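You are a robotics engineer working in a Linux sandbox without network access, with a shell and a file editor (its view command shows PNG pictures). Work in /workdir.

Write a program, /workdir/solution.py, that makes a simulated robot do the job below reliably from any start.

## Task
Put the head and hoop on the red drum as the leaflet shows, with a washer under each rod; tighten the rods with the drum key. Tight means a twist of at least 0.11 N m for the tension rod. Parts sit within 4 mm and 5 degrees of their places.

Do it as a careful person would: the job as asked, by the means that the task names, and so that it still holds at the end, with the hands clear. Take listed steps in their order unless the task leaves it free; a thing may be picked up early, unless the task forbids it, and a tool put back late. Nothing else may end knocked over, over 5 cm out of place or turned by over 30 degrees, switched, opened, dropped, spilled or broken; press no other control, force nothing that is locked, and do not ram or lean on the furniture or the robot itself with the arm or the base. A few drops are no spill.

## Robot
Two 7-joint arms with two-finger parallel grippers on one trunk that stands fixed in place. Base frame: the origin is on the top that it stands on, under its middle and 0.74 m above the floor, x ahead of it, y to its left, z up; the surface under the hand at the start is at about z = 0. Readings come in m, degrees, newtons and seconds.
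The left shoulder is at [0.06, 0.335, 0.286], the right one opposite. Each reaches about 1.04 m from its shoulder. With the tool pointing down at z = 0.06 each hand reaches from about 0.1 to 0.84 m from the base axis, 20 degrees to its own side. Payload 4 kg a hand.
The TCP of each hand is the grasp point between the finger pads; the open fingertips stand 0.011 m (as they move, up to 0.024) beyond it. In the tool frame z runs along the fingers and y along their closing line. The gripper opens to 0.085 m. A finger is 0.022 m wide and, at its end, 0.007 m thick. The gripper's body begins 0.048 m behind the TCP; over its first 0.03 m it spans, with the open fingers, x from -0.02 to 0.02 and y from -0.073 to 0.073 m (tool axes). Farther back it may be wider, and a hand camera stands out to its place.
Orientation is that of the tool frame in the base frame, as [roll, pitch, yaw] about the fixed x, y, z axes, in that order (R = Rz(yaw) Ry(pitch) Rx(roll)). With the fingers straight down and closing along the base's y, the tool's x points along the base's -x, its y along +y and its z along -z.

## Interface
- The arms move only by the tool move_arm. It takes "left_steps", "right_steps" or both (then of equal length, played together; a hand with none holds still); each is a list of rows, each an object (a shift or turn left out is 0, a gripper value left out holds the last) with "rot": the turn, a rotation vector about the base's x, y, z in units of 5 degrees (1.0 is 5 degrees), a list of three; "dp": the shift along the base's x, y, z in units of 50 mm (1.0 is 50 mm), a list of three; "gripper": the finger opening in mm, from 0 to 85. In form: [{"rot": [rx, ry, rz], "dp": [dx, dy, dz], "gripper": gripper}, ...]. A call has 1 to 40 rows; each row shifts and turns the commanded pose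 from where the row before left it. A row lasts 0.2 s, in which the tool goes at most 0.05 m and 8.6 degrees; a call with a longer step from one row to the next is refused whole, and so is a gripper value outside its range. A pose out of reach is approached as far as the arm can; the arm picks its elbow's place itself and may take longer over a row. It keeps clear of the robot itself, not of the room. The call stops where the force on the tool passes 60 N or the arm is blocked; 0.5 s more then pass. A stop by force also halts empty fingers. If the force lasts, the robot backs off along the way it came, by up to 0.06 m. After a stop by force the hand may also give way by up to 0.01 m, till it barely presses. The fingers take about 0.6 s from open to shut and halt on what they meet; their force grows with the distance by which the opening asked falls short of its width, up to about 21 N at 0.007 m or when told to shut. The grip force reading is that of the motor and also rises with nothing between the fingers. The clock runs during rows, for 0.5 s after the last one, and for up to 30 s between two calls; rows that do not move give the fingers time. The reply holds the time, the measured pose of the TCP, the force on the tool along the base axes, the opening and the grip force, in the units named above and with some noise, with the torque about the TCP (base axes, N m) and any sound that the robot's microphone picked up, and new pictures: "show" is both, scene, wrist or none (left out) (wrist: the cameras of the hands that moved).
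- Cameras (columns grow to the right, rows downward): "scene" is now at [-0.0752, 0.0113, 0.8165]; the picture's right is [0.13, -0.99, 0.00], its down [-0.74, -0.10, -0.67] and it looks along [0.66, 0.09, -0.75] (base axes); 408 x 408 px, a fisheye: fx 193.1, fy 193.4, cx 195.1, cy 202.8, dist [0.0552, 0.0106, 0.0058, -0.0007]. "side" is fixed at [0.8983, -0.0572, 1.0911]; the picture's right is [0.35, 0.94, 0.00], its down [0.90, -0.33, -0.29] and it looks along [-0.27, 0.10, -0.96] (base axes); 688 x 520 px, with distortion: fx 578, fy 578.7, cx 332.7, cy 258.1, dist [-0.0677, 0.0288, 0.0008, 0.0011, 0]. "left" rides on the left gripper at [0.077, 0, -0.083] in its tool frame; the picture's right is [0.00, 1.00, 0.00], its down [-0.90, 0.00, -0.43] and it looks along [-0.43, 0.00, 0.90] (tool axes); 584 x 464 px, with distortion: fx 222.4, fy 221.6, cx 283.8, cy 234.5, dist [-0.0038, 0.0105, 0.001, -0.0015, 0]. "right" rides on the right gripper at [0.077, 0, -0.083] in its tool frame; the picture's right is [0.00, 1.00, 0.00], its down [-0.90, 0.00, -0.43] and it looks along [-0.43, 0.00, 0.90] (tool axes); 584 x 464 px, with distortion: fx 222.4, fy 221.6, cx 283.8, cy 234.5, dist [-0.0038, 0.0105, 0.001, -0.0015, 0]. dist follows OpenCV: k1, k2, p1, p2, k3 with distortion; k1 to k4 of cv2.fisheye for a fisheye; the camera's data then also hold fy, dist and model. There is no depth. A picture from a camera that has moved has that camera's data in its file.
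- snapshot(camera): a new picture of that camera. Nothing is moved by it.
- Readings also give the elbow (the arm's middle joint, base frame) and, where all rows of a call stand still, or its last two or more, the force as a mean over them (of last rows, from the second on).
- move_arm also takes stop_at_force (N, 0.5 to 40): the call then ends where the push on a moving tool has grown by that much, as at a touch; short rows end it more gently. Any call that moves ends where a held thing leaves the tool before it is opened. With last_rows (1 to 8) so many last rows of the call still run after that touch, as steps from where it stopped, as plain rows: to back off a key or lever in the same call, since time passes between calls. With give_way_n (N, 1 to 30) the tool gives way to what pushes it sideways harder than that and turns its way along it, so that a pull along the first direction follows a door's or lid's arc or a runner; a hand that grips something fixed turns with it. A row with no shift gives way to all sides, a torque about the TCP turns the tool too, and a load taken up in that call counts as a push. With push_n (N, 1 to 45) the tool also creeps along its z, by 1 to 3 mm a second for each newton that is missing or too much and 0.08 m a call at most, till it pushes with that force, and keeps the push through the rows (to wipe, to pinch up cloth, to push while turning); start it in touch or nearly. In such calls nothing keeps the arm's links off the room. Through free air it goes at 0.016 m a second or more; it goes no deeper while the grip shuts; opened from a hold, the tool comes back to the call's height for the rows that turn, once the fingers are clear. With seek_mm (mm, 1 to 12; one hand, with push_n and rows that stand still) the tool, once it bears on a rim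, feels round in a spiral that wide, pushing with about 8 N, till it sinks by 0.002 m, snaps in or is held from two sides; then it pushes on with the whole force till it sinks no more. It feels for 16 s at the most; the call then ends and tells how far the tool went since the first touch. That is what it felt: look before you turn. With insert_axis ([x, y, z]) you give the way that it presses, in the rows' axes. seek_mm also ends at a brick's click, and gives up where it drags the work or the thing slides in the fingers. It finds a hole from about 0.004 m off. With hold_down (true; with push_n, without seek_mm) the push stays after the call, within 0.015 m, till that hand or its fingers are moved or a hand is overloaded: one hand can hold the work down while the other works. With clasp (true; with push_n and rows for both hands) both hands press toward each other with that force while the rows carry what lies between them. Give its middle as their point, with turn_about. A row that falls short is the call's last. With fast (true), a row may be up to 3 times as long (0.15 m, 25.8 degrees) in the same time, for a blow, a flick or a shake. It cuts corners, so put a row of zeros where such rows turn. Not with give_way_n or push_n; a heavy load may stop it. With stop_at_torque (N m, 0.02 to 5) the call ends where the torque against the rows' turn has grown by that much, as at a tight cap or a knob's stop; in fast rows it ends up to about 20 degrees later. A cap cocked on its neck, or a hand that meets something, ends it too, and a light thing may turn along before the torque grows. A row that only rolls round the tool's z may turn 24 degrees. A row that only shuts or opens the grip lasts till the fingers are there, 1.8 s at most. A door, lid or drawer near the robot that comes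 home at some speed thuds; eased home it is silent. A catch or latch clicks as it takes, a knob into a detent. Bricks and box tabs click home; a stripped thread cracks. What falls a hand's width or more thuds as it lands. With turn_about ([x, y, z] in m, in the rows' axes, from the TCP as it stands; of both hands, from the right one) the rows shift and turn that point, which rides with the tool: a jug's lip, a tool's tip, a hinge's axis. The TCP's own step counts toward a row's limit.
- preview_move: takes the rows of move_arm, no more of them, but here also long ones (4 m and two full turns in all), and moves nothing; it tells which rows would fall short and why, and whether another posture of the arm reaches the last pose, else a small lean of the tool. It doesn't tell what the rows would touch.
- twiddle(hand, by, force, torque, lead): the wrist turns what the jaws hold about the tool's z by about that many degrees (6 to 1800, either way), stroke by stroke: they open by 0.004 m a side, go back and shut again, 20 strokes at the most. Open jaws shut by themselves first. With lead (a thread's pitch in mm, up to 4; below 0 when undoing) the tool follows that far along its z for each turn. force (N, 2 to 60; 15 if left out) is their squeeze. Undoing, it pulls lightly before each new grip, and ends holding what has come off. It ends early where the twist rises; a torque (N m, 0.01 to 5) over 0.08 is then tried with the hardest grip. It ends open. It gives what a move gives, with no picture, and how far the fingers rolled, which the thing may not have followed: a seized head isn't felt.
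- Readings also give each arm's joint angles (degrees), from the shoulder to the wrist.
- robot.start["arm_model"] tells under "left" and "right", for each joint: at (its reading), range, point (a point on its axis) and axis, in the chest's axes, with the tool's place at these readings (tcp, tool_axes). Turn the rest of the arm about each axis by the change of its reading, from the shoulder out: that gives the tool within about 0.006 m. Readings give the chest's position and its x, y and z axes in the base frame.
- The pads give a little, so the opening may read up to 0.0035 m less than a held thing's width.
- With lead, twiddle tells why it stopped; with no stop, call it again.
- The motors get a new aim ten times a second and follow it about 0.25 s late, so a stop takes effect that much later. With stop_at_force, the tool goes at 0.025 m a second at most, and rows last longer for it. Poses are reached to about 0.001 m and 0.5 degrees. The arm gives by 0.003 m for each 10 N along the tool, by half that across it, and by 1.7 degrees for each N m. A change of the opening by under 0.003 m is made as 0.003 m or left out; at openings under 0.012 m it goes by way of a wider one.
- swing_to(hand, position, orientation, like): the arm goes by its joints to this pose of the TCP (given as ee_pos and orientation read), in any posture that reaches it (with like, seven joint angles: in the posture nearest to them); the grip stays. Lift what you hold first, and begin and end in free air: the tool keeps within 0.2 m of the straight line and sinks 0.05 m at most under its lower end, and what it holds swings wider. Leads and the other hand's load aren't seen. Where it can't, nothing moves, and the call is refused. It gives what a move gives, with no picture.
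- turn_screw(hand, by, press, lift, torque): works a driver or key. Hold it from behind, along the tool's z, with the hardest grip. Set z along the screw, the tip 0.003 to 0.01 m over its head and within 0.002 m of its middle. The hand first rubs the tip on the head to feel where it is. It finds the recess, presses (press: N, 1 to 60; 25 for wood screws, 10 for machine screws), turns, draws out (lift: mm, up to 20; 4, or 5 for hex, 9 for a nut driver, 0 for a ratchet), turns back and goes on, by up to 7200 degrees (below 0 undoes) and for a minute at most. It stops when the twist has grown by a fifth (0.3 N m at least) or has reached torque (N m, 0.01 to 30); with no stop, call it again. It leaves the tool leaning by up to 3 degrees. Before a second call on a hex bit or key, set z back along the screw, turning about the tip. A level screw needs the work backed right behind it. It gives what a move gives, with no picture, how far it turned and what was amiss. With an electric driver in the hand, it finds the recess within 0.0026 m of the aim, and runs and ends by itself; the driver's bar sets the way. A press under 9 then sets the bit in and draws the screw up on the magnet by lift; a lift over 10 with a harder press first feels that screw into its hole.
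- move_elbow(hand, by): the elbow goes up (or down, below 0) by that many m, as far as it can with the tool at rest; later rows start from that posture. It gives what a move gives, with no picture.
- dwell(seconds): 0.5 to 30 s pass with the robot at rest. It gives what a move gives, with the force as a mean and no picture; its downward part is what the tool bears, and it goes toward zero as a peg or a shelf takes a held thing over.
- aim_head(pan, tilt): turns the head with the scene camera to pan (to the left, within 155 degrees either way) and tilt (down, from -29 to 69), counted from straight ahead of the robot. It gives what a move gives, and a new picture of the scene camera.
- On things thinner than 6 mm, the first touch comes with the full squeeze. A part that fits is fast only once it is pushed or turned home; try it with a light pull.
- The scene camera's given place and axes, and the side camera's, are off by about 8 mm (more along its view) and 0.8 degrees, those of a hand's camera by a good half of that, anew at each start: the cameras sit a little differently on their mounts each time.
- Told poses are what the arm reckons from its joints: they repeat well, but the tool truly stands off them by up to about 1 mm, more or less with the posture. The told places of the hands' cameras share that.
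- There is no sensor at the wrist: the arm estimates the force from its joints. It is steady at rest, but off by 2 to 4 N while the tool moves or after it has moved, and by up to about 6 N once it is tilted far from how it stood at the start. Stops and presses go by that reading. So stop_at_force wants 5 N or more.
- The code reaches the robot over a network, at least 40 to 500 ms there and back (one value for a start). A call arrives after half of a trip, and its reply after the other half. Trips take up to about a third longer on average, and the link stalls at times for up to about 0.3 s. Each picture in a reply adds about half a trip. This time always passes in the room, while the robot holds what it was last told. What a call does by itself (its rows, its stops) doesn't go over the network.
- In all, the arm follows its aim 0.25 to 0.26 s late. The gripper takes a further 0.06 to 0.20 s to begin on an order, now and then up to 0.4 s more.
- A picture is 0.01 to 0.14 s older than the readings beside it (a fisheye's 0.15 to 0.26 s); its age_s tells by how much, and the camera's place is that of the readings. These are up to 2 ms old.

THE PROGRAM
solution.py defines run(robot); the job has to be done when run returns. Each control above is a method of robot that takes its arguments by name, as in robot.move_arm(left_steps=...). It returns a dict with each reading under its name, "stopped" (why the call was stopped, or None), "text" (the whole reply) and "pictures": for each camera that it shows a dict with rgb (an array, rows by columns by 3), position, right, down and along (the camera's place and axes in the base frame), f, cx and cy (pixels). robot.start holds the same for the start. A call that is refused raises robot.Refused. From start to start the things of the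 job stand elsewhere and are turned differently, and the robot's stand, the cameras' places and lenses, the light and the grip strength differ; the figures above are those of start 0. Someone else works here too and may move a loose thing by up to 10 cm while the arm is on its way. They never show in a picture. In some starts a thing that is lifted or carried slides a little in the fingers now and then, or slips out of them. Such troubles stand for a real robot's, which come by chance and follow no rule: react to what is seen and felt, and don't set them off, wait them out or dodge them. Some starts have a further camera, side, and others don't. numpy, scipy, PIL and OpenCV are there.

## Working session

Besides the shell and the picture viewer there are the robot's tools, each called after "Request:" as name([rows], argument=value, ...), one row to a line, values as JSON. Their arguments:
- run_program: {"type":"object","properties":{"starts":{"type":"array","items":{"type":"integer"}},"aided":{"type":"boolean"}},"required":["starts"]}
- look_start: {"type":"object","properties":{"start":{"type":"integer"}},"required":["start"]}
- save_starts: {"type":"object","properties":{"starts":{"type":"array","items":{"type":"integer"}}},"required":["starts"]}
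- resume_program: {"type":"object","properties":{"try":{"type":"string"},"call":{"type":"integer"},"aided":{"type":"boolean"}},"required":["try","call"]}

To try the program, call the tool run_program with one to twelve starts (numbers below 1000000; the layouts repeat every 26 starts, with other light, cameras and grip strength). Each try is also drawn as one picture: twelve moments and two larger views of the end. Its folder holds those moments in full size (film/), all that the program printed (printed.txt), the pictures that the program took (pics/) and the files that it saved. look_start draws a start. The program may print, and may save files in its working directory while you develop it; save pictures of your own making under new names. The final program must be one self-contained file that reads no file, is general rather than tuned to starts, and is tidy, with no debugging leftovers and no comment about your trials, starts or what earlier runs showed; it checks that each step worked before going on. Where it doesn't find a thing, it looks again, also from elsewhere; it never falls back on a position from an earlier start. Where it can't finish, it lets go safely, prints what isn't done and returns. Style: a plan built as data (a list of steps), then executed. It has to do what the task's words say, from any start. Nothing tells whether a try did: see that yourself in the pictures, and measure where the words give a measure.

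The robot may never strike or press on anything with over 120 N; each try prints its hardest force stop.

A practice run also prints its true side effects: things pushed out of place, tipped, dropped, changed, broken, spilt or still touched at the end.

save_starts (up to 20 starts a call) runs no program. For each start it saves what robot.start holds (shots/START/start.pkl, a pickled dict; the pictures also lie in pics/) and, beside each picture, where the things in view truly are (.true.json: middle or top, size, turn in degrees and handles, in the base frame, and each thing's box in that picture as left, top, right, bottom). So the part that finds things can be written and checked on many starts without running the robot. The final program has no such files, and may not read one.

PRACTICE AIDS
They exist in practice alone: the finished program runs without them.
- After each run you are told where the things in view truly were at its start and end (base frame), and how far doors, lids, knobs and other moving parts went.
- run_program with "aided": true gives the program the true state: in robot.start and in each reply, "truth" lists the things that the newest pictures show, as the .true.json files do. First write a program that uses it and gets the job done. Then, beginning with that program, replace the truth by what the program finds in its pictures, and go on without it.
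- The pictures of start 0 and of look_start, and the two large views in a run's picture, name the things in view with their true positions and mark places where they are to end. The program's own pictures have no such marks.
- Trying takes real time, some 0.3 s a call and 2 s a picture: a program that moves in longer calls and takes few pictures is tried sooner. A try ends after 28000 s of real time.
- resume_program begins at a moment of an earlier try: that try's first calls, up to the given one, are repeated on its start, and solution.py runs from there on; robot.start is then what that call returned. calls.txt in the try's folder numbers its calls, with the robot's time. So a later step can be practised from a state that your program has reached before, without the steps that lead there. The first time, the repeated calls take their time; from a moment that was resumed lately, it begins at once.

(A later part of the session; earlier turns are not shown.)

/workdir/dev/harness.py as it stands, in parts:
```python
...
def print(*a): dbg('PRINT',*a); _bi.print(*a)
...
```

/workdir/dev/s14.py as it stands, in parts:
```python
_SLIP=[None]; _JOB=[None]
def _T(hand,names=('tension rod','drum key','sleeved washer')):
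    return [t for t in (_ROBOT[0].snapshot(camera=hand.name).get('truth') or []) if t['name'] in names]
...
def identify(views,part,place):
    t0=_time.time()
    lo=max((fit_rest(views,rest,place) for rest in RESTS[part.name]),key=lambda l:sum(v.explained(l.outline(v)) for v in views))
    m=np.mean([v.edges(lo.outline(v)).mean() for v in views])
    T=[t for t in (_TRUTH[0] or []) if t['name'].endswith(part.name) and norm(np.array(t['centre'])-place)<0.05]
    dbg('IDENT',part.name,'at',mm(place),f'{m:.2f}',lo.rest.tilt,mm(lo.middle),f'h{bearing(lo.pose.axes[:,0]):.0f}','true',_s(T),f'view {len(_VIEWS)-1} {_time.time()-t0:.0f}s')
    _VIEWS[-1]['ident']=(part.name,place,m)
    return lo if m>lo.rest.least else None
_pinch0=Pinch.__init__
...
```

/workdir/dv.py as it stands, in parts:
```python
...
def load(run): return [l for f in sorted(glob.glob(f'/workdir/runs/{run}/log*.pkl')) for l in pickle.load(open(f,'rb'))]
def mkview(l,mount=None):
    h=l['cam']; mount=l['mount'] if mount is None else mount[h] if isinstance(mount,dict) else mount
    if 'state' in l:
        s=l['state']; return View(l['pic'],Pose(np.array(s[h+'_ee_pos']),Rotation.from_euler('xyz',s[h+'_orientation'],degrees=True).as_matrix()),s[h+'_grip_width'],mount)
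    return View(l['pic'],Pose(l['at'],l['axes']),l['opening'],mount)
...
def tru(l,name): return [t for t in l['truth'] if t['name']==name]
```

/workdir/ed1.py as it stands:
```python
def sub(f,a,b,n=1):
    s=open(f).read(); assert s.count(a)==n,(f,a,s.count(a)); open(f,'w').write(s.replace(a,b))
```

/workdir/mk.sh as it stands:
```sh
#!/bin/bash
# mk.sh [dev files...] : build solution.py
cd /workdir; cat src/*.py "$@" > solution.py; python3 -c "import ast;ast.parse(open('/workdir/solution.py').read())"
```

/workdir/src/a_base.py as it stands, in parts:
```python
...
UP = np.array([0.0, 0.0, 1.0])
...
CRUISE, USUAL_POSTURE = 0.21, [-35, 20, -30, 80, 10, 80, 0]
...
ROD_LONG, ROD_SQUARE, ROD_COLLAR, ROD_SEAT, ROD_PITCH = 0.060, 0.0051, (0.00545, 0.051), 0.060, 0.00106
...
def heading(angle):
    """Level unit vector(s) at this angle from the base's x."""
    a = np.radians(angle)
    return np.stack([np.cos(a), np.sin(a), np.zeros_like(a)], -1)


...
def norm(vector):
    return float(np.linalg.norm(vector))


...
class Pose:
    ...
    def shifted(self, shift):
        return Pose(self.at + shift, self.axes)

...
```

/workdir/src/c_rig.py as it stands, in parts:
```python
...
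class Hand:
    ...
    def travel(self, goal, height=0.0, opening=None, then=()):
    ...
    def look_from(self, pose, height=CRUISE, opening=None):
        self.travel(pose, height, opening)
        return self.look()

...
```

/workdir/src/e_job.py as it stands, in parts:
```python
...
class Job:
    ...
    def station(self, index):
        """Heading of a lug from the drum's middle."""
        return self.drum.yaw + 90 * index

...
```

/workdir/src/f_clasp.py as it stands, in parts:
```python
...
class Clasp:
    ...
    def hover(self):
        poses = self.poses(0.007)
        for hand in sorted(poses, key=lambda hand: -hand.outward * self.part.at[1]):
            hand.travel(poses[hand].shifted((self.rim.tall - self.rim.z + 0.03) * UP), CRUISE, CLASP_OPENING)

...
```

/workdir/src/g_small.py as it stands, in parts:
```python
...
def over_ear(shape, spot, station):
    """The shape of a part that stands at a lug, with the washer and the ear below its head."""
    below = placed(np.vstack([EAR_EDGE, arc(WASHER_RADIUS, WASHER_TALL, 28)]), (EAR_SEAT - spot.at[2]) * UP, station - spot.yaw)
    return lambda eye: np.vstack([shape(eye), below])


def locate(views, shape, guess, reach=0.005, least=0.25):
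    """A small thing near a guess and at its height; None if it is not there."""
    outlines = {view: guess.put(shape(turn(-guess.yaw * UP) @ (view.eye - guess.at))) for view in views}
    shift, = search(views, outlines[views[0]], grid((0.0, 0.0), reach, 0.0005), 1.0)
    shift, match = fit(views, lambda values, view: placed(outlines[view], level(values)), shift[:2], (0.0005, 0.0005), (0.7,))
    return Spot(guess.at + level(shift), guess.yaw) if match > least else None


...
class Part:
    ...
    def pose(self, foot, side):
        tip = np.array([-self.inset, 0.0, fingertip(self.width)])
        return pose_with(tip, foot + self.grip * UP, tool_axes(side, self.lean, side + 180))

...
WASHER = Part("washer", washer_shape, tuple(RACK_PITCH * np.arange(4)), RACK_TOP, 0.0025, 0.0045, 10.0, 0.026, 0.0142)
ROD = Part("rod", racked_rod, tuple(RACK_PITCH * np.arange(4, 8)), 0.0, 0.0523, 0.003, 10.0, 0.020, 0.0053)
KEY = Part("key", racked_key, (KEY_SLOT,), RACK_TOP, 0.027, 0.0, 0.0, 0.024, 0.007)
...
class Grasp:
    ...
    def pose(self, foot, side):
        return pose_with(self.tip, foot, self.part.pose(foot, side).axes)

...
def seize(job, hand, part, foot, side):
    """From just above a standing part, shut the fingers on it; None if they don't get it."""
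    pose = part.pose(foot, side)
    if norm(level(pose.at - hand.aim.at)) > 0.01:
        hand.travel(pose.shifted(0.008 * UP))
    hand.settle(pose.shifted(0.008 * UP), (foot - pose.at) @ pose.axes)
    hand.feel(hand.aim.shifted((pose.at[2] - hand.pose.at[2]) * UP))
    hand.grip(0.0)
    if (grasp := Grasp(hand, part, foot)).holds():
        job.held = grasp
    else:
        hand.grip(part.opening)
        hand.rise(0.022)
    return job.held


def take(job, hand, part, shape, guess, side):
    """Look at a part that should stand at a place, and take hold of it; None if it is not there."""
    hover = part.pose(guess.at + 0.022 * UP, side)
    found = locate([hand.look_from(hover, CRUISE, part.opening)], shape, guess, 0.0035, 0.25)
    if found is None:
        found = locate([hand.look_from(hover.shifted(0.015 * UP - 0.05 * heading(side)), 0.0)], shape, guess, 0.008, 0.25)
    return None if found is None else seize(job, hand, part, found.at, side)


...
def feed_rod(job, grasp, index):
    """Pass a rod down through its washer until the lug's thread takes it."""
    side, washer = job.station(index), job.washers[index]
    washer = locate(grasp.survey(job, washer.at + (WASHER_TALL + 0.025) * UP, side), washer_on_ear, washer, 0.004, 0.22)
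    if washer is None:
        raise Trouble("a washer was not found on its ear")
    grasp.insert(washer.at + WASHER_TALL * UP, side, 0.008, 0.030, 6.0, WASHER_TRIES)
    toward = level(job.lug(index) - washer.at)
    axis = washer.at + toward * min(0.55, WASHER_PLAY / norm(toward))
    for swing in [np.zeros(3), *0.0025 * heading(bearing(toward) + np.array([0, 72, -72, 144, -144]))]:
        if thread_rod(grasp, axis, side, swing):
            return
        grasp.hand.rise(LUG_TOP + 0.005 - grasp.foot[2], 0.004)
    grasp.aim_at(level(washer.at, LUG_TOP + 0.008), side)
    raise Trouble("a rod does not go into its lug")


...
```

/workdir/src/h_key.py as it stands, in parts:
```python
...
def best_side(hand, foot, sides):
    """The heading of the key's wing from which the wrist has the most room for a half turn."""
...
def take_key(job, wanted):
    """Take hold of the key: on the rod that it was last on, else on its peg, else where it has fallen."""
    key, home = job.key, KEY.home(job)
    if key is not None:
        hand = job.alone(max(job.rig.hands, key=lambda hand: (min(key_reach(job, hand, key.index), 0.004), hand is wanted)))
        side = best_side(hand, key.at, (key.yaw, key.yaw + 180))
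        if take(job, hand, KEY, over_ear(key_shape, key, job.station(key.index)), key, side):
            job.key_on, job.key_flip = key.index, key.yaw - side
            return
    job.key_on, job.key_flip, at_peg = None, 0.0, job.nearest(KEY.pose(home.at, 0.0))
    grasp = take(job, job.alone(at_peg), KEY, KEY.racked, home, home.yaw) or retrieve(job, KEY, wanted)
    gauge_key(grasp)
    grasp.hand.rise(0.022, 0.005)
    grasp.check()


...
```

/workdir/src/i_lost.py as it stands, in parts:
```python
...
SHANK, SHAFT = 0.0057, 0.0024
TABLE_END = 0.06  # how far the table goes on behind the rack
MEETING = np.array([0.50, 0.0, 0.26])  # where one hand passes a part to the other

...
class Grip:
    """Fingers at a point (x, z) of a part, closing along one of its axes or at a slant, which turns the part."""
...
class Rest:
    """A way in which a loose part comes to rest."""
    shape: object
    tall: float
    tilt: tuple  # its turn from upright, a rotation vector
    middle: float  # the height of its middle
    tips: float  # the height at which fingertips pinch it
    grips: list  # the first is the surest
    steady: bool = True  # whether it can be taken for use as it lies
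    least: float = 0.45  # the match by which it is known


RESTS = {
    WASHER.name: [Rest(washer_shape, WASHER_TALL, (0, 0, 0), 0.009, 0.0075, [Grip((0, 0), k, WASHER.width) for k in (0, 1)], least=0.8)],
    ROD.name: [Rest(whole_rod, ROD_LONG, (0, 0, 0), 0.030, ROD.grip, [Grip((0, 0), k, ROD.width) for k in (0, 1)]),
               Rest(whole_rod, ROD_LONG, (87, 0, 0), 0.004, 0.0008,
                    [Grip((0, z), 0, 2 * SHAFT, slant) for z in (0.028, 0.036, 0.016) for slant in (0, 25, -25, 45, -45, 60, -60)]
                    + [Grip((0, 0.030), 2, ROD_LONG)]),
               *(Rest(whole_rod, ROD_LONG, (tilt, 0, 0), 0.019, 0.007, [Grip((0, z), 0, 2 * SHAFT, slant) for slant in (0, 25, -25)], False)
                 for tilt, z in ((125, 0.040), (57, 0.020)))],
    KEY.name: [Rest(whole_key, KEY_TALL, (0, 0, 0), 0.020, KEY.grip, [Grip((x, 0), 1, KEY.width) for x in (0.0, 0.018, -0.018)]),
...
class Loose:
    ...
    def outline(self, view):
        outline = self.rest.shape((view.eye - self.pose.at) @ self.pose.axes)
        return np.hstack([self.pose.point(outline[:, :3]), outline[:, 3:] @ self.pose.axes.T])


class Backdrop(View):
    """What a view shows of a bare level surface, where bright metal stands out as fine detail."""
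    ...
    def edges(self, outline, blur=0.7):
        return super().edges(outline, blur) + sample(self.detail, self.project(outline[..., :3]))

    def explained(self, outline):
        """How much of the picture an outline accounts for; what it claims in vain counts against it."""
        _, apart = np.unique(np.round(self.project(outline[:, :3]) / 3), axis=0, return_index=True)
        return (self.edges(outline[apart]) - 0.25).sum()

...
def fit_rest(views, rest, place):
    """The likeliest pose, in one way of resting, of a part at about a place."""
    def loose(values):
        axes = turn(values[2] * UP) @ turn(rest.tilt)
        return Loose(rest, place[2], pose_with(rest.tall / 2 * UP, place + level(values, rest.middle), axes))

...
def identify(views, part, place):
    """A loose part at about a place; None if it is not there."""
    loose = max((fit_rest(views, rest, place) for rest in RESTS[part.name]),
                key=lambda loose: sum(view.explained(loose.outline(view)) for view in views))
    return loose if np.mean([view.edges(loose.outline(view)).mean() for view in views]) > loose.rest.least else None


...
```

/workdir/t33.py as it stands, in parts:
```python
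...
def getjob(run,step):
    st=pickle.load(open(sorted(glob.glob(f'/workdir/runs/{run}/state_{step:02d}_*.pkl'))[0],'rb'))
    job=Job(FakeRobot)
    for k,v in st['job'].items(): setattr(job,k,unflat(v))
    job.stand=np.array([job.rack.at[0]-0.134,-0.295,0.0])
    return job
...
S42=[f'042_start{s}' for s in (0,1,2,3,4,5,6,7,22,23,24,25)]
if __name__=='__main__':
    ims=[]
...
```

```bash
cd /workdir; python3 - <<'E'
from ed1 import sub
f='src/g_small.py'
sub(f,'''    hover = part.pose(guess.at + 0.022 * UP, side)
    found = locate([hand.look_from(hover, CRUISE, part.opening)], shape, guess, 0.0035, 0.25)
    if found is None:
        found = locate([hand.look_from(hover.shifted(0.015 * UP - 0.05 * heading(side)), 0.0)], shape, guess, 0.008, 0.25)
    return None if found is None else seize(job, hand, part, found.at, side)
''','''    hover = part.pose(guess.at + 0.022 * UP, side)
    found = locate([hand.look_from(hover, CRUISE, part.opening)], shape, guess, 0.0035)
    if found is None:
        found = locate([hand.look_from(hover.shifted(0.015 * UP - 0.05 * heading(side)), 0.0)], shape, guess, 0.008, 0.3)
    return seize(job, hand, part, (found or guess).at, side)
''')
sub(f,'''"""Look at a part that should stand at a place, and take hold of it; None if it is not there."""''','''"""Look and feel for a part that should stand at a place, and take hold of it; None if it is not there."""''')
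sub(f,'''        hand.travel(pose.shifted(0.008 * UP))
''','''        hand.travel(pose.shifted(0.022 * UP), CRUISE, part.opening)
''')
sub(f,'"""From just above a standing part, shut the fingers on it; None if they don\'t get it."""','"""Come down on a standing part and shut the fingers on it; None if they don\'t get it."""')
sub(f,"washer_on_ear, washer, 0.004, 0.22)","washer_on_ear, washer, 0.004, 0.17)")
f='src/h_key.py'
sub(f,"if take(job, hand, KEY, over_ear(key_shape, key, job.station(key.index)), key, side):","if seize(job, hand, KEY, key.at, side):")
sub(f,'''        side = best_side(hand, key.at, (key.yaw, key.yaw + 180))
''','''        side = best_side(hand, key.at, (key.yaw, key.yaw + 180))
        hand.travel(KEY.pose(key.at + 0.022 * UP, side), CRUISE, KEY.opening)
''')
f='src/i_lost.py'
sub(f,'''               *(Rest(whole_rod, ROD_LONG, (tilt, 0, 0), 0.019, 0.007, [Grip((0, z), 0, 2 * SHAFT, slant) for slant in (0, 25, -25)], False)
                 for tilt, z in ((125, 0.040), (57, 0.020)))],''','''               Rest(whole_rod, ROD_LONG, (125, 0, 0), 0.019, 0.007, [Grip((0, 0.040), 0, 2 * SHAFT, slant) for slant in (0, 25, -25)], False)],''')
sub(f,'''    least: float = 0.45  # the match by which it is known
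''','')
sub(f,', least=0.8)],',')],')
sub(f,'> loose.rest.least else None','> KNOWN_BY[part.name] else None')
sub(f,'''MEETING =''','''KNOWN_BY = {WASHER.name: 0.8, ROD.name: 0.45, KEY.name: 0.55}  # the least match of a loose part's outline
MEETING =''')
sub('dev/s14.py','m>lo.rest.least','m>KNOWN_BY[part.name]')
E
grep -n "over_ear" src/*.py
cat > t47.py <<'E'
from t33 import *
from multiprocessing import Pool
def one(r):
    out=[]; L=load(r)
    for i,l in enumerate(L):
        if 'ident' in l and l['ident'][0]=='rod':
            _,place,m=l['ident']
            T=[t for t in tru(l,'tension rod') if norm(np.array(t['centre'])-place)<0.05 and t['tilt']>20]
            if not T and m<0.3: continue
            job=getjob(r,6); job.rods={k:None for k in range(1)}
            vs=[Backdrop(job,mkview(x),place[2]) for x in L[i-1:i+1]]
            res=[]
            for rest in RESTS['rod']:
                lo=fit_rest(vs,rest,place); res.append(f'{rest.tilt[0]}: {sum(v.explained(lo.outline(v)) for v in vs):.0f} {np.mean([v.edges(lo.outline(v)).mean() for v in vs]):.2f}')
            out.append(f'{r} {i} z{place[2]:.2f} true {T[0]["tilt"] if T else None} '+' | '.join(res))
    return out
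if __name__=='__main__':
    for o in Pool(2).imap(one,[r[5:] for r in sorted(glob.glob('runs/04[35]_start*'))]):
        for x in o: print(x)
E
timeout 560 python3 t47.py
```

```text
src/f_clasp.py:39:        over_ear = rim is HOOP_RIM and 4 < abs(wrap(azimuth - part.yaw, 90)) < 22
src/f_clasp.py:40:        return 0.00004 * abs(azimuth - bearing(part.at) - 90) + 0.00002 * abs(spin) + 0.008 * over_ear
src/g_small.py:50:def over_ear(shape, spot, station):
src/h_key.py:117:    found = locate([look_past_key(grasp)], over_ear(rod_shape, rod, job.station(index)), Spot(rod.at, rod.yaw), 0.008, 0.35)
043_start26 102 z0.10 true None 0: -13 0.07 | 87: -1 0.31 | 125: -4 0.19
043_start27 67 z0.00 true 128 0: -0 0.37 | 87: 22 0.39 | 125: 30 0.61
043_start27 84 z0.00 true 128 0: 5 0.44 | 87: 25 0.48 | 125: 23 0.59
043_start27 87 z0.10 true 86 0: 5 0.35 | 87: 78 0.86 | 125: 38 0.58
043_start27 102 z0.10 true 86 0: 27 0.63 | 87: 66 0.76 | 125: 57 0.67
043_start28 76 z0.00 true 87 0: 17 0.62 | 87: 55 0.74 | 125: 48 0.81
043_start28 79 z0.10 true 87 0: 9 0.33 | 87: 80 0.80 | 125: 44 0.59
043_start28 101 z0.00 true None 0: 2 0.38 | 87: 3 0.33 | 125: 2 0.30
043_start28 125 z0.00 true None 0: 7 0.43 | 87: 0 0.32 | 125: 1 0.32
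043_start28 127 z0.00 true None 0: 5 0.48 | 87: 11 0.34 | 125: 12 0.36
043_start28 129 z0.00 true None 0: 3 0.43 | 87: 14 0.37 | 125: 19 0.30
043_start28 147 z0.00 true None 0: 4 0.35 | 87: 2 0.33 | 125: 4 0.29
043_start28 153 z0.00 true None 0: 4 0.47 | 87: 11 0.34 | 125: 13 0.29
043_start29 70 z0.00 true 87 0: 17 0.70 | 87: 57 0.72 | 125: 43 0.75
043_start29 73 z0.10 true 87 0: 13 0.42 | 87: 97 1.00 | 125: 62 0.78
043_start33 69 z0.00 true 124 0: 7 0.47 | 87: 33 0.50 | 125: 42 0.73
043_start33 72 z0.10 true 86 0: 3 0.37 | 87: 103 1.05 | 125: 63 0.77
043_start33 91 z0.00 true 87 0: 6 0.46 | 87: 49 0.66 | 125: 36 0.72
043_start33 94 z0.10 true 87 0: 5 0.29 | 87: 83 0.81 | 125: 42 0.67
043_start33 113 z0.00 true None 0: 3 0.37 | 87: 14 0.37 | 125: 12 0.36
043_start35 69 z0.00 true 87 0: 9 0.55 | 87: 58 0.84 | 125: 43 0.69
043_start35 84 z0.00 true 87 0: 4 0.34 | 87: 56 0.69 | 125: 33 0.52
043_start35 87 z0.10 true 87 0: -4 0.26 | 87: 78 0.80 | 125: 47 0.73
043_start37 74 z0.00 true None 0: 3 0.37 | 87: 13 0.38 | 125: 16 0.31
043_start37 102 z0.00 true None 0: 3 0.36 | 87: 14 0.32 | 125: 16 0.35
045_start43 82 z0.00 true 87 0: 17 0.79 | 87: 43 0.64 | 125: 38 0.59
045_start43 100 z0.00 true 87 0: 12 0.61 | 87: 40 0.63 | 125: 41 0.71
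045_start43 118 z0.00 true 87 0: 12 0.58 | 87: 40 0.62 | 125: 37 0.65
045_start43 139 z0.00 true 87 0: 12 0.60 | 87: 47 0.72 | 125: 45 0.73
045_start43 158 z0.00 true 87 0: 11 0.53 | 87: 48 0.68 | 125: 36 0.68
045_start43 176 z0.00 true 87 0: 15 0.56 | 87: 73 0.85 | 125: 49 0.74
045_start47 91 z0.00 true 87 0: 8 0.42 | 87: 29 0.57 | 125: 22 0.41
045_start47 94 z0.10 true 87 0: -2 0.22 | 87: 93 0.87 | 125: 60 0.78
```

```bash
cd /workdir; ./mk.sh dev/harness.py dev/s10.py; grep -n "ctypes\|__file__" solution.py | head -2; sed -n '/^def seize/,/^def take/p' src/g_small.py
```

```text
def seize(job, hand, part, foot, side):
    """Come down on a standing part and shut the fingers on it; None if they don't get it."""
    pose = part.pose(foot, side)
    if norm(level(pose.at - hand.aim.at)) > 0.01:
        hand.travel(pose.shifted(0.022 * UP), CRUISE, part.opening)
    hand.settle(pose.shifted(0.008 * UP), (foot - pose.at) @ pose.axes)
    hand.feel(hand.aim.shifted((pose.at[2] - hand.pose.at[2]) * UP))
    hand.grip(0.0)
    if (grasp := Grasp(hand, part, foot)).holds():
        job.held = grasp
    else:
        hand.grip(part.opening)
        hand.rise(0.022)
    return job.held


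def take(job, hand, part, shape, guess, side):
```

Request:
run_program(starts=[50,51,52,53,54,55,56,57,58,59,60,61], aided=true)

```text
start 50: the program ran to its end; ended at 1354 s after 599 calls; force stops 0; side effects: none; picture: runs/046_start50/film.png
truly, at the start (base frame, m): drum shell middle [0.459, 0.026, 0.05], turned -141.0 degrees; drum head middle [0.51, -0.295, 0.069], turned 90.0 degrees; drum hoop middle [0.512, 0.316, 0.015], turned 12.0 degrees; sleeved washer middle [0.644, -0.17, 0.033], turned 90.0 degrees; sleeved washer middle [0.644, -0.132, 0.033], turned 90.0 degrees; sleeved washer middle [0.644, -0.094, 0.033], turned 90.0 degrees; sleeved washer middle [0.644, -0.056, 0.033], turned 90.0 degrees; tension rod middle [0.644, -0.018, 0.03], turned 90.0 degrees; tension rod middle [0.644, 0.02, 0.03], turned 90.0 degrees; tension rod middle [0.644, 0.058, 0.03], turned 90.0 degrees; tension rod middle [0.644, 0.096, 0.03], turned 90.0 degrees; drum key middle [0.644, 0.145, 0.05], turned -180.0 degrees; leaflet middle [0.177, 0.013, 0.133], turned 86.0 degrees; yellow patch lead middle [0.365, 0.532, 0.004]
truly, at the end (base frame, m): drum shell middle [0.459, 0.027, 0.05], turned -141.0 degrees; drum head middle [0.46, 0.027, 0.093], turned 89.0 degrees; drum hoop middle [0.459, 0.027, 0.098], turned 39.0 degrees; sleeved washer middle [0.473, 0.148, 0.097], turned 173.0 degrees; sleeved washer middle [0.338, 0.04, 0.097], turned -97.0 degrees; sleeved washer middle [0.446, -0.094, 0.097], turned -7.0 degrees; sleeved washer middle [0.58, 0.014, 0.097], turned -7.0 degrees; tension rod middle [0.472, 0.148, 0.083], turned 124.0 degrees; tension rod middle [0.338, 0.04, 0.083], turned -146.0 degrees; tension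 rod middle [0.446, -0.095, 0.083], turned -58.0 degrees; tension rod middle [0.581, 0.014, 0.083], turned 27.0 degrees; yellow patch lead middle [0.365, 0.532, 0.004]; microphone barrel middle [0.29, -0.63, 0.052], turned -90.0 degrees; green patch lead middle [0.365, 0.625, 0.004]; yellow patch plug middle [0.226, 0.508, 0.008], turned -90.0 degrees; yellow patch plug middle [0.226, 0.556, 0.008], turned -90.0 degrees

start 51: the program ran to its end; ended at 1340 s after 609 calls; force stops 0; side effects: none; picture: runs/046_start51/film.png
truly, at the start (base frame, m): drum shell middle [0.54, -0.041, 0.05], turned -85.0 degrees; drum head middle [0.56, -0.295, 0.069], turned 90.0 degrees; drum hoop middle [0.593, 0.308, 0.015], turned -1.0 degrees; sleeved washer middle [0.694, -0.17, 0.033], turned 90.0 degrees; sleeved washer middle [0.694, -0.132, 0.033], turned 90.0 degrees; sleeved washer middle [0.694, -0.094, 0.033], turned 90.0 degrees; sleeved washer middle [0.694, -0.056, 0.033], turned 90.0 degrees; tension rod middle [0.694, -0.018, 0.03], turned 90.0 degrees; tension rod middle [0.694, 0.02, 0.03], turned 90.0 degrees; tension rod middle [0.694, 0.058, 0.03], turned 90.0 degrees; tension rod middle [0.694, 0.096, 0.03], turned 90.0 degrees; leaflet middle [0.284, 0.096, 0.133], turned 80.0 degrees; drum key middle [0.694, 0.145, 0.05], turned -180.0 degrees
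truly, at the end (base frame, m): drum shell middle [0.538, -0.04, 0.05], turned -86.0 degrees; drum head middle [0.538, -0.039, 0.093], turned 89.0 degrees; drum hoop middle [0.538, -0.039, 0.098], turned 4.0 degrees; sleeved washer middle [0.618, 0.052, 0.097], turned 138.0 degrees; sleeved washer middle [0.446, 0.04, 0.097], turned -132.0 degrees; sleeved washer middle [0.458, -0.132, 0.097], turned -42.0 degrees; sleeved washer middle [0.63, -0.12, 0.097], turned 48.0 degrees; tension rod middle [0.618, 0.052, 0.083], turned 89.0 degrees; tension rod middle [0.446, 0.04, 0.083], turned 178.0 degrees; tension rod middle [0.458, -0.132, 0.083], turned -98.0 degrees; tension rod middle [0.63, -0.12, 0.083], turned 0.0 degrees; yellow patch lead middle [0.415, 0.532, 0.004]; microphone barrel middle [0.34, -0.63, 0.052], turned -90.0 degrees; yellow patch plug middle [0.276, 0.508, 0.008], turned -90.0 degrees; green patch lead middle [0.415, 0.625, 0.004]; yellow patch plug middle [0.276, 0.556, 0.008], turned -90.0 degrees

start 52: the program ran to its end; ended at 1219 s after 609 calls; force stops 0; side effects: none; picture: runs/046_start52/film.png
truly, at the start (base frame, m): drum shell middle [0.511, -0.05, 0.05], turned 80.0 degrees; drum head middle [0.56, -0.295, 0.069], turned 90.0 degrees; drum hoop middle [0.556, 0.313, 0.015], turned -84.0 degrees; sleeved washer middle [0.694, -0.17, 0.033], turned 90.0 degrees; sleeved washer middle [0.694, -0.132, 0.033], turned 90.0 degrees; sleeved washer middle [0.694, -0.094, 0.033], turned 90.0 degrees; sleeved washer middle [0.694, -0.056, 0.033], turned 90.0 degrees; tension rod middle [0.694, -0.018, 0.03], turned 90.0 degrees; tension rod middle [0.694, 0.02, 0.03], turned 90.0 degrees; tension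 rod middle [0.694, 0.058, 0.03], turned 90.0 degrees; tension rod middle [0.694, 0.096, 0.03], turned 90.0 degrees; leaflet middle [0.224, 0.027, 0.133], turned 100.0 degrees
truly, at the end (base frame, m): drum shell middle [0.511, -0.049, 0.05], turned 79.0 degrees; drum head middle [0.511, -0.049, 0.093], turned 74.0 degrees; drum hoop middle [0.511, -0.049, 0.098], turned -101.0 degrees; sleeved washer middle [0.612, 0.019, 0.097], turned 128.0 degrees; sleeved washer middle [0.443, 0.052, 0.097], turned -147.0 degrees; sleeved washer middle [0.411, -0.117, 0.097], turned -56.0 degrees; sleeved washer middle [0.579, -0.15, 0.097], turned 85.0 degrees; tension rod middle [0.612, 0.019, 0.083], turned 74.0 degrees; tension rod middle [0.443, 0.052, 0.083], turned 165.0 degrees; tension rod middle [0.41, -0.118, 0.083], turned -98.0 degrees; tension rod middle [0.579, -0.15, 0.083], turned -23.0 degrees; yellow patch lead middle [0.415, 0.532, 0.004]; microphone barrel middle [0.34, -0.63, 0.052], turned -90.0 degrees; yellow patch plug middle [0.276, 0.508, 0.008], turned -90.0 degrees; yellow patch plug middle [0.276, 0.556, 0.008], turned -90.0 degrees; green patch lead middle [0.415, 0.625, 0.004]

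start 53: the program ran to its end; ended at 1238 s after 631 calls; force stops 0; side effects: none; picture: runs/046_start53/film.png
truly, at the start (base frame, m): drum shell middle [0.506, 0.005, 0.05], turned 104.0 degrees; drum head middle [0.56, -0.295, 0.069], turned 90.0 degrees; drum hoop middle [0.568, 0.319, 0.015], turned 94.0 degrees; sleeved washer middle [0.694, -0.17, 0.033], turned 90.0 degrees; sleeved washer middle [0.694, -0.132, 0.033], turned 90.0 degrees; sleeved washer middle [0.694, -0.094, 0.033], turned 90.0 degrees; sleeved washer middle [0.694, -0.056, 0.033], turned 90.0 degrees; tension rod middle [0.694, -0.018, 0.03], turned 90.0 degrees; tension rod middle [0.694, 0.02, 0.03], turned 90.0 degrees; tension rod middle [0.694, 0.058, 0.03], turned 90.0 degrees; tension rod middle [0.694, 0.096, 0.03], turned 90.0 degrees; leaflet middle [0.209, 0.021, 0.133], turned 84.0 degrees; drum key middle [0.694, 0.145, 0.05], turned -180.0 degrees; yellow patch plug middle [0.276, 0.508, 0.008], turned -90.0 degrees; yellow patch lead middle [0.415, 0.532, 0.004]
truly, at the end (base frame, m): drum shell middle [0.505, 0.005, 0.05], turned 104.0 degrees; drum head middle [0.504, 0.005, 0.093], turned 90.0 degrees; drum hoop middle [0.505, 0.005, 0.098], turned 105.0 degrees; sleeved washer middle [0.567, 0.11, 0.097], turned 147.0 degrees; sleeved washer middle [0.4, 0.067, 0.097], turned -122.0 degrees; sleeved washer middle [0.443, -0.1, 0.097], turned -32.0 degrees; sleeved washer middle [0.61, -0.057, 0.097], turned -34.0 degrees; tension rod middle [0.567, 0.11, 0.083], turned 98.0 degrees; tension rod middle [0.4, 0.067, 0.083], turned -162.0 degrees; tension rod middle [0.443, -0.1, 0.083], turned -75.0 degrees; tension rod middle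 [0.61, -0.057, 0.083], turned 4.0 degrees; yellow patch lead middle [0.415, 0.532, 0.004]; microphone barrel middle [0.34, -0.63, 0.052], turned -90.0 degrees; yellow patch plug middle [0.276, 0.508, 0.008], turned -90.0 degrees; green patch lead middle [0.415, 0.625, 0.004]; yellow patch plug middle [0.276, 0.556, 0.008], turned -90.0 degrees

start 54: the program ran to its end; ended at 1458 s after 622 calls; force stops 0; side effects: none; picture: runs/046_start54/film.png
truly, at the start (base frame, m): drum shell middle [0.515, -0.062, 0.05], turned -4.0 degrees; drum head middle [0.56, -0.295, 0.069], turned 90.0 degrees; drum hoop middle [0.538, 0.319, 0.015], turned 178.0 degrees; sleeved washer middle [0.694, -0.17, 0.033], turned 90.0 degrees; sleeved washer middle [0.694, -0.132, 0.033], turned 90.0 degrees; sleeved washer middle [0.694, -0.094, 0.033], turned 90.0 degrees; sleeved washer middle [0.694, -0.056, 0.033], turned 90.0 degrees; tension rod middle [0.694, -0.018, 0.03], turned 90.0 degrees; tension rod middle [0.694, 0.02, 0.03], turned 90.0 degrees; tension rod middle [0.694, 0.058, 0.03], turned 90.0 degrees; tension rod middle [0.694, 0.096, 0.03], turned 90.0 degrees; leaflet middle [0.277, 0.101, 0.133], turned 88.0 degrees; drum key middle [0.694, 0.145, 0.05], turned -180.0 degrees; yellow patch plug middle [0.276, 0.508, 0.008], turned -90.0 degrees; yellow patch lead middle [0.415, 0.532, 0.004]
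truly, at the end (base frame, m): drum shell middle [0.514, -0.062, 0.05], turned -3.0 degrees; drum head middle [0.514, -0.062, 0.093], turned 75.0 degrees; drum hoop middle [0.515, -0.062, 0.098], turned 177.0 degrees; sleeved washer middle [0.605, 0.019, 0.097], turned 134.0 degrees; sleeved washer middle [0.432, 0.028, 0.097], turned -128.0 degrees; sleeved washer middle [0.424, -0.144, 0.097], turned -48.0 degrees; sleeved washer middle [0.596, -0.153, 0.097], turned 41.0 degrees; tension rod middle [0.605, 0.019, 0.083], turned 82.0 degrees; tension rod middle [0.432, 0.028, 0.083], turned -180.0 degrees; tension rod middle [0.423, -0.144, 0.083], turned -95.0 degrees; tension rod middle [0.596, -0.153, 0.083], turned -17.0 degrees; yellow patch lead middle [0.415, 0.532, 0.004]; microphone barrel middle [0.34, -0.63, 0.052], turned -90.0 degrees; yellow patch plug middle [0.276, 0.508, 0.008], turned -90.0 degrees; yellow patch plug middle [0.276, 0.556, 0.008], turned -90.0 degrees; green patch lead middle [0.415, 0.625, 0.004]

start 55: the program ran to its end; ended at 1295 s after 598 calls; force stops 0; side effects: none; picture: runs/046_start55/film.png
truly, at the start (base frame, m): drum shell middle [0.504, -0.006, 0.05], turned -119.0 degrees; drum head middle [0.56, -0.295, 0.069], turned 90.0 degrees; drum hoop middle [0.506, 0.3, 0.015], turned 21.0 degrees; sleeved washer middle [0.694, -0.17, 0.033], turned 90.0 degrees; sleeved washer middle [0.694, -0.132, 0.033], turned 90.0 degrees; sleeved washer middle [0.694, -0.094, 0.033], turned 90.0 degrees; sleeved washer middle [0.694, -0.056, 0.033], turned 90.0 degrees; tension rod middle [0.694, -0.018, 0.03], turned 90.0 degrees; tension rod middle [0.694, 0.02, 0.03], turned 90.0 degrees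; tension rod middle [0.694, 0.058, 0.03], turned 90.0 degrees; tension rod middle [0.694, 0.096, 0.03], turned 90.0 degrees; leaflet middle [0.199, -0.042, 0.133], turned 97.0 degrees; drum key middle [0.694, 0.145, 0.05], turned -180.0 degrees
truly, at the end (base frame, m): drum shell middle [0.504, -0.006, 0.05], turned -119.0 degrees; drum head middle [0.503, -0.005, 0.093], turned 89.0 degrees; drum hoop middle [0.503, -0.005, 0.098], turned 61.0 degrees; sleeved washer middle [0.621, 0.027, 0.097], turned 105.0 degrees; sleeved washer middle [0.471, 0.112, 0.097], turned -165.0 degrees; sleeved washer middle [0.386, -0.038, 0.097], turned -72.0 degrees; sleeved washer middle [0.536, -0.123, 0.097], turned -88.0 degrees; tension rod middle [0.621, 0.027, 0.083], turned 56.0 degrees; tension rod middle [0.471, 0.112, 0.083], turned 155.0 degrees; tension rod middle [0.386, -0.039, 0.083], turned -122.0 degrees; tension rod middle [0.536, -0.123, 0.083], turned -39.0 degrees; yellow patch lead middle [0.415, 0.532, 0.004]; microphone barrel middle [0.34, -0.63, 0.052], turned -90.0 degrees; yellow patch plug middle [0.276, 0.508, 0.008], turned -90.0 degrees; yellow patch plug middle [0.276, 0.556, 0.008], turned -90.0 degrees; green patch lead middle [0.415, 0.625, 0.004]

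start 56: the program ran to its end; ended at 1184 s after 603 calls; force stops 0; side effects: none; picture: runs/046_start56/film.png
truly, at the start (base frame, m): drum shell middle [0.458, -0.027, 0.05], turned -130.0 degrees; drum head middle [0.51, -0.295, 0.069], turned 90.0 degrees; drum hoop middle [0.539, 0.334, 0.015], turned -98.0 degrees; sleeved washer middle [0.644, -0.17, 0.033], turned 90.0 degrees; sleeved washer middle [0.644, -0.132, 0.033], turned 90.0 degrees; sleeved washer middle [0.644, -0.094, 0.033], turned 90.0 degrees; sleeved washer middle [0.644, -0.056, 0.033], turned 90.0 degrees; tension rod middle [0.644, -0.018, 0.03], turned 90.0 degrees; tension rod middle [0.644, 0.02, 0.03], turned 90.0 degrees; tension rod middle [0.644, 0.058, 0.03], turned 90.0 degrees; tension rod middle [0.644, 0.096, 0.03], turned 90.0 degrees; drum key middle [0.644, 0.145, 0.05], turned -180.0 degrees; leaflet middle [0.188, 0.048, 0.133], turned 85.0 degrees; yellow patch lead middle [0.365, 0.532, 0.004]; yellow patch plug middle [0.226, 0.508, 0.008], turned -90.0 degrees
truly, at the end (base frame, m): drum shell middle [0.458, -0.026, 0.05], turned -130.0 degrees; drum head middle [0.458, -0.026, 0.093], turned 90.0 degrees; drum hoop middle [0.458, -0.026, 0.098], turned -130.0 degrees; sleeved washer middle [0.579, -0.015, 0.097], turned 65.0 degrees; sleeved washer middle [0.447, 0.095, 0.097], turned -175.0 degrees; sleeved washer middle [0.337, -0.038, 0.097], turned -85.0 degrees; sleeved washer middle [0.469, -0.147, 0.097], turned -88.0 degrees; tension rod middle [0.579, -0.015, 0.083], turned 54.0 degrees; tension rod middle [0.446, 0.095, 0.083], turned 152.0 degrees; tension rod middle [0.336, -0.038, 0.083], turned -127.0 degrees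; tension rod middle [0.469, -0.148, 0.083], turned -48.0 degrees; yellow patch lead middle [0.365, 0.532, 0.004]; microphone barrel middle [0.29, -0.63, 0.052], turned -90.0 degrees; green patch lead middle [0.365, 0.625, 0.004]; yellow patch plug middle [0.226, 0.508, 0.008], turned -90.0 degrees; yellow patch plug middle [0.226, 0.556, 0.008], turned -90.0 degrees
put rod 2 into its lug: a part slipped from the fingers

start 57: the program ran to its end; ended at 1236 s after 644 calls; force stops 0; side effects: none; picture: runs/046_start57/film.png
truly, at the start (base frame, m): drum shell middle [0.534, -0.065, 0.05], turned -87.0 degrees; drum head middle [0.56, -0.295, 0.069], turned 90.0 degrees; drum hoop middle [0.487, 0.29, 0.015], turned 176.0 degrees; sleeved washer middle [0.694, -0.17, 0.033], turned 90.0 degrees; sleeved washer middle [0.694, -0.132, 0.033], turned 90.0 degrees; sleeved washer middle [0.694, -0.094, 0.033], turned 90.0 degrees; sleeved washer middle [0.694, -0.056, 0.033], turned 90.0 degrees; tension rod middle [0.694, -0.018, 0.03], turned 90.0 degrees; tension rod middle [0.694, 0.02, 0.03], turned 90.0 degrees; tension rod middle [0.694, 0.058, 0.03], turned 90.0 degrees; tension rod middle [0.694, 0.096, 0.03], turned 90.0 degrees; leaflet middle [0.26, -0.121, 0.133], turned 99.0 degrees; drum key middle [0.694, 0.145, 0.05], turned -180.0 degrees; yellow patch lead middle [0.415, 0.532, 0.004]
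truly, at the end (base frame, m): drum shell middle [0.533, -0.065, 0.05], turned -88.0 degrees; drum head middle [0.532, -0.065, 0.093], turned 74.0 degrees; drum hoop middle [0.532, -0.065, 0.098], turned -178.0 degrees; sleeved washer middle [0.616, 0.024, 0.097], turned 136.0 degrees; sleeved washer middle [0.444, 0.018, 0.097], turned -134.0 degrees; sleeved washer middle [0.449, -0.154, 0.097], turned -44.0 degrees; sleeved washer middle [0.622, -0.148, 0.097], turned 46.0 degrees; tension rod middle [0.616, 0.024, 0.083], turned 74.0 degrees; tension rod middle [0.444, 0.018, 0.083], turned 177.0 degrees; tension rod middle [0.45, -0.155, 0.083], turned -90.0 degrees; tension rod middle [0.622, -0.148, 0.083], turned -9.0 degrees; yellow patch lead middle [0.415, 0.532, 0.004]; microphone barrel middle [0.34, -0.63, 0.052], turned -90.0 degrees; yellow patch plug middle [0.276, 0.508, 0.008], turned -90.0 degrees; yellow patch plug middle [0.276, 0.556, 0.008], turned -90.0 degrees; green patch lead middle [0.415, 0.625, 0.004]

start 58: the program ran to its end; ended at 1387 s after 723 calls; force stops 0; side effects: none; picture: runs/046_start58/film.png
truly, at the start (base frame, m): drum shell middle [0.485, 0.038, 0.05], turned -109.0 degrees; drum head middle [0.56, -0.295, 0.069], turned 90.0 degrees; drum hoop middle [0.547, 0.34, 0.015], turned -26.0 degrees; sleeved washer middle [0.694, -0.17, 0.033], turned 90.0 degrees; sleeved washer middle [0.694, -0.132, 0.033], turned 90.0 degrees; sleeved washer middle [0.694, -0.094, 0.033], turned 90.0 degrees; sleeved washer middle [0.694, -0.056, 0.033], turned 90.0 degrees; tension rod middle [0.694, -0.018, 0.03], turned 90.0 degrees; tension rod middle [0.694, 0.02, 0.03], turned 90.0 degrees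; tension rod middle [0.694, 0.058, 0.03], turned 90.0 degrees; tension rod middle [0.694, 0.096, 0.03], turned 90.0 degrees; leaflet middle [0.241, -0.033, 0.133], turned 88.0 degrees; drum key middle [0.694, 0.145, 0.05], turned -180.0 degrees
truly, at the end (base frame, m): drum shell middle [0.483, 0.039, 0.05], turned -109.0 degrees; drum head middle [0.482, 0.04, 0.093], turned 90.0 degrees; drum hoop middle [0.483, 0.04, 0.098], turned -20.0 degrees; sleeved washer middle [0.593, 0.092, 0.097], turned 125.0 degrees; sleeved washer middle [0.43, 0.149, 0.097], turned -156.0 degrees; sleeved washer middle [0.373, -0.013, 0.097], turned -67.0 degrees; sleeved washer middle [0.536, -0.07, 0.097], turned -65.0 degrees; tension rod middle [0.593, 0.092, 0.083], turned 63.0 degrees; tension rod middle [0.373, -0.014, 0.083], turned -114.0 degrees; tension rod middle [0.536, -0.071, 0.083], turned -23.0 degrees; yellow patch lead middle [0.415, 0.532, 0.004]; microphone barrel middle [0.34, -0.63, 0.052], turned -90.0 degrees; yellow patch plug middle [0.276, 0.508, 0.008], turned -90.0 degrees; yellow patch plug middle [0.276, 0.556, 0.008], turned -90.0 degrees; green patch lead middle [0.415, 0.625, 0.004]; green patch plug middle [0.276, 0.601, 0.008], turned -90.0 degrees
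put rod 2 into its lug: a part slipped from the fingers
put rod 4 into its lug: a part slipped from the fingers
run rod 1 down: a part slipped from the fingers

start 59: the program ran to its end; ended at 1341 s after 606 calls; force stops 0; side effects: none; picture: runs/046_start59/film.png
truly, at the start (base frame, m): drum shell middle [0.504, -0.034, 0.05], turned -89.0 degrees; drum head middle [0.56, -0.295, 0.069], turned 90.0 degrees; drum hoop middle [0.508, 0.228, 0.015], turned -2.0 degrees; sleeved washer middle [0.694, -0.17, 0.033], turned 90.0 degrees; sleeved washer middle [0.694, -0.132, 0.033], turned 90.0 degrees; sleeved washer middle [0.694, -0.094, 0.033], turned 90.0 degrees; sleeved washer middle [0.694, -0.056, 0.033], turned 90.0 degrees; tension rod middle [0.694, -0.018, 0.03], turned 90.0 degrees; tension rod middle [0.694, 0.02, 0.03], turned 90.0 degrees; tension rod middle [0.694, 0.058, 0.03], turned 90.0 degrees; tension rod middle [0.694, 0.096, 0.03], turned 90.0 degrees; leaflet middle [0.241, -0.052, 0.133], turned 96.0 degrees; drum key middle [0.694, 0.145, 0.05], turned -180.0 degrees
truly, at the end (base frame, m): drum shell middle [0.504, -0.033, 0.05], turned -89.0 degrees; drum head middle [0.504, -0.032, 0.093], turned 90.0 degrees; drum hoop middle [0.504, -0.033, 0.098], turned 91.0 degrees; sleeved washer middle [0.589, 0.054, 0.097], turned 136.0 degrees; sleeved washer middle [0.416, 0.052, 0.097], turned -135.0 degrees; sleeved washer middle [0.419, -0.121, 0.097], turned -45.0 degrees; sleeved washer middle [0.591, -0.118, 0.097], turned -46.0 degrees; tension rod middle [0.589, 0.054, 0.083], turned 86.0 degrees; tension rod middle [0.416, 0.051, 0.083], turned -176.0 degrees; tension rod middle [0.419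, -0.121, 0.083], turned -89.0 degrees; tension rod middle [0.592, -0.118, 0.083], turned -3.0 degrees; yellow patch lead middle [0.415, 0.532, 0.004]; microphone barrel middle [0.34, -0.63, 0.052], turned -90.0 degrees; yellow patch plug middle [0.276, 0.508, 0.008], turned -90.0 degrees; yellow patch plug middle [0.276, 0.556, 0.008], turned -90.0 degrees; green patch lead middle [0.415, 0.625, 0.004]

start 60: the program ran to its end; ended at 1208 s after 591 calls; force stops 0; side effects: none; picture: runs/046_start60/film.png
truly, at the start (base frame, m): drum shell middle [0.509, 0.024, 0.05], turned -14.0 degrees; drum head middle [0.56, -0.295, 0.069], turned 90.0 degrees; drum hoop middle [0.569, 0.328, 0.015], turned -83.0 degrees; sleeved washer middle [0.694, -0.17, 0.033], turned 90.0 degrees; sleeved washer middle [0.694, -0.132, 0.033], turned 90.0 degrees; sleeved washer middle [0.694, -0.094, 0.033], turned 91.0 degrees; sleeved washer middle [0.694, -0.056, 0.033], turned 90.0 degrees; tension rod middle [0.694, -0.018, 0.03], turned 90.0 degrees; tension rod middle [0.694, 0.02, 0.03], turned 90.0 degrees; tension rod middle [0.694, 0.058, 0.03], turned 90.0 degrees; tension rod middle [0.694, 0.096, 0.03], turned 90.0 degrees; leaflet middle [0.241, -0.016, 0.133], turned 97.0 degrees; drum key middle [0.694, 0.145, 0.05], turned -180.0 degrees
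truly, at the end (base frame, m): drum shell middle [0.509, 0.024, 0.05], turned -14.0 degrees; drum head middle [0.508, 0.023, 0.093], turned 89.0 degrees; drum hoop middle [0.508, 0.024, 0.098], turned -105.0 degrees; sleeved washer middle [0.613, 0.086, 0.097], turned 120.0 degrees; sleeved washer middle [0.447, 0.129, 0.097], turned -152.0 degrees; sleeved washer middle [0.404, -0.038, 0.097], turned -60.0 degrees; sleeved washer middle [0.571, -0.081, 0.097], turned -61.0 degrees; tension rod middle [0.614, 0.086, 0.083], turned 71.0 degrees; tension rod middle [0.446, 0.129, 0.083], turned 163.0 degrees; tension rod middle [0.404, -0.038, 0.083], turned -111.0 degrees; tension rod middle [0.571, -0.081, 0.083], turned -23.0 degrees; yellow patch lead middle [0.415, 0.532, 0.004]; microphone barrel middle [0.34, -0.63, 0.052], turned -90.0 degrees; yellow patch plug middle [0.276, 0.508, 0.008], turned -90.0 degrees; green patch lead middle [0.415, 0.625, 0.004]; yellow patch plug middle [0.276, 0.556, 0.008], turned -90.0 degrees

start 61: the program ran to its end; ended at 1214 s after 610 calls; force stops 0; side effects: none; picture: runs/046_start61/film.png
truly, at the start (base frame, m): drum shell middle [0.505, -0.049, 0.05], turned -173.0 degrees; drum head middle [0.56, -0.295, 0.069], turned 90.0 degrees; drum hoop middle [0.522, 0.266, 0.015], turned -86.0 degrees; sleeved washer middle [0.694, -0.17, 0.033], turned 90.0 degrees; sleeved washer middle [0.694, -0.132, 0.033], turned 90.0 degrees; sleeved washer middle [0.694, -0.094, 0.033], turned 90.0 degrees; sleeved washer middle [0.694, -0.056, 0.033], turned 90.0 degrees; tension rod middle [0.694, -0.018, 0.03], turned 90.0 degrees; tension rod middle [0.694, 0.02, 0.03], turned 90.0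 degrees; tension rod middle [0.694, 0.058, 0.03], turned 90.0 degrees; tension rod middle [0.694, 0.096, 0.03], turned 90.0 degrees; leaflet middle [0.195, 0.001, 0.133], turned 84.0 degrees; drum key middle [0.694, 0.145, 0.05], turned -180.0 degrees
truly, at the end (base frame, m): drum shell middle [0.504, -0.049, 0.05], turned -173.0 degrees; drum head middle [0.504, -0.048, 0.093], turned 74.0 degrees; drum hoop middle [0.503, -0.048, 0.098], turned -83.0 degrees; sleeved washer middle [0.579, 0.048, 0.097], turned 141.0 degrees; sleeved washer middle [0.408, 0.027, 0.097], turned -131.0 degrees; sleeved washer middle [0.429, -0.144, 0.097], turned -39.0 degrees; sleeved washer middle [0.6, -0.123, 0.097], turned -39.0 degrees; tension rod middle [0.58, 0.048, 0.083], turned 93.0 degrees; tension rod middle [0.408, 0.027, 0.083], turned -172.0 degrees; tension rod middle [0.429, -0.145, 0.083], turned -88.0 degrees; tension rod middle [0.6, -0.124, 0.083], turned -4.0 degrees; yellow patch lead middle [0.415, 0.532, 0.004]; microphone barrel middle [0.34, -0.63, 0.052], turned -90.0 degrees; yellow patch plug middle [0.276, 0.508, 0.008], turned -90.0 degrees; green patch lead middle [0.415, 0.625, 0.004]; yellow patch plug middle [0.276, 0.556, 0.008], turned -90.0 degrees
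```

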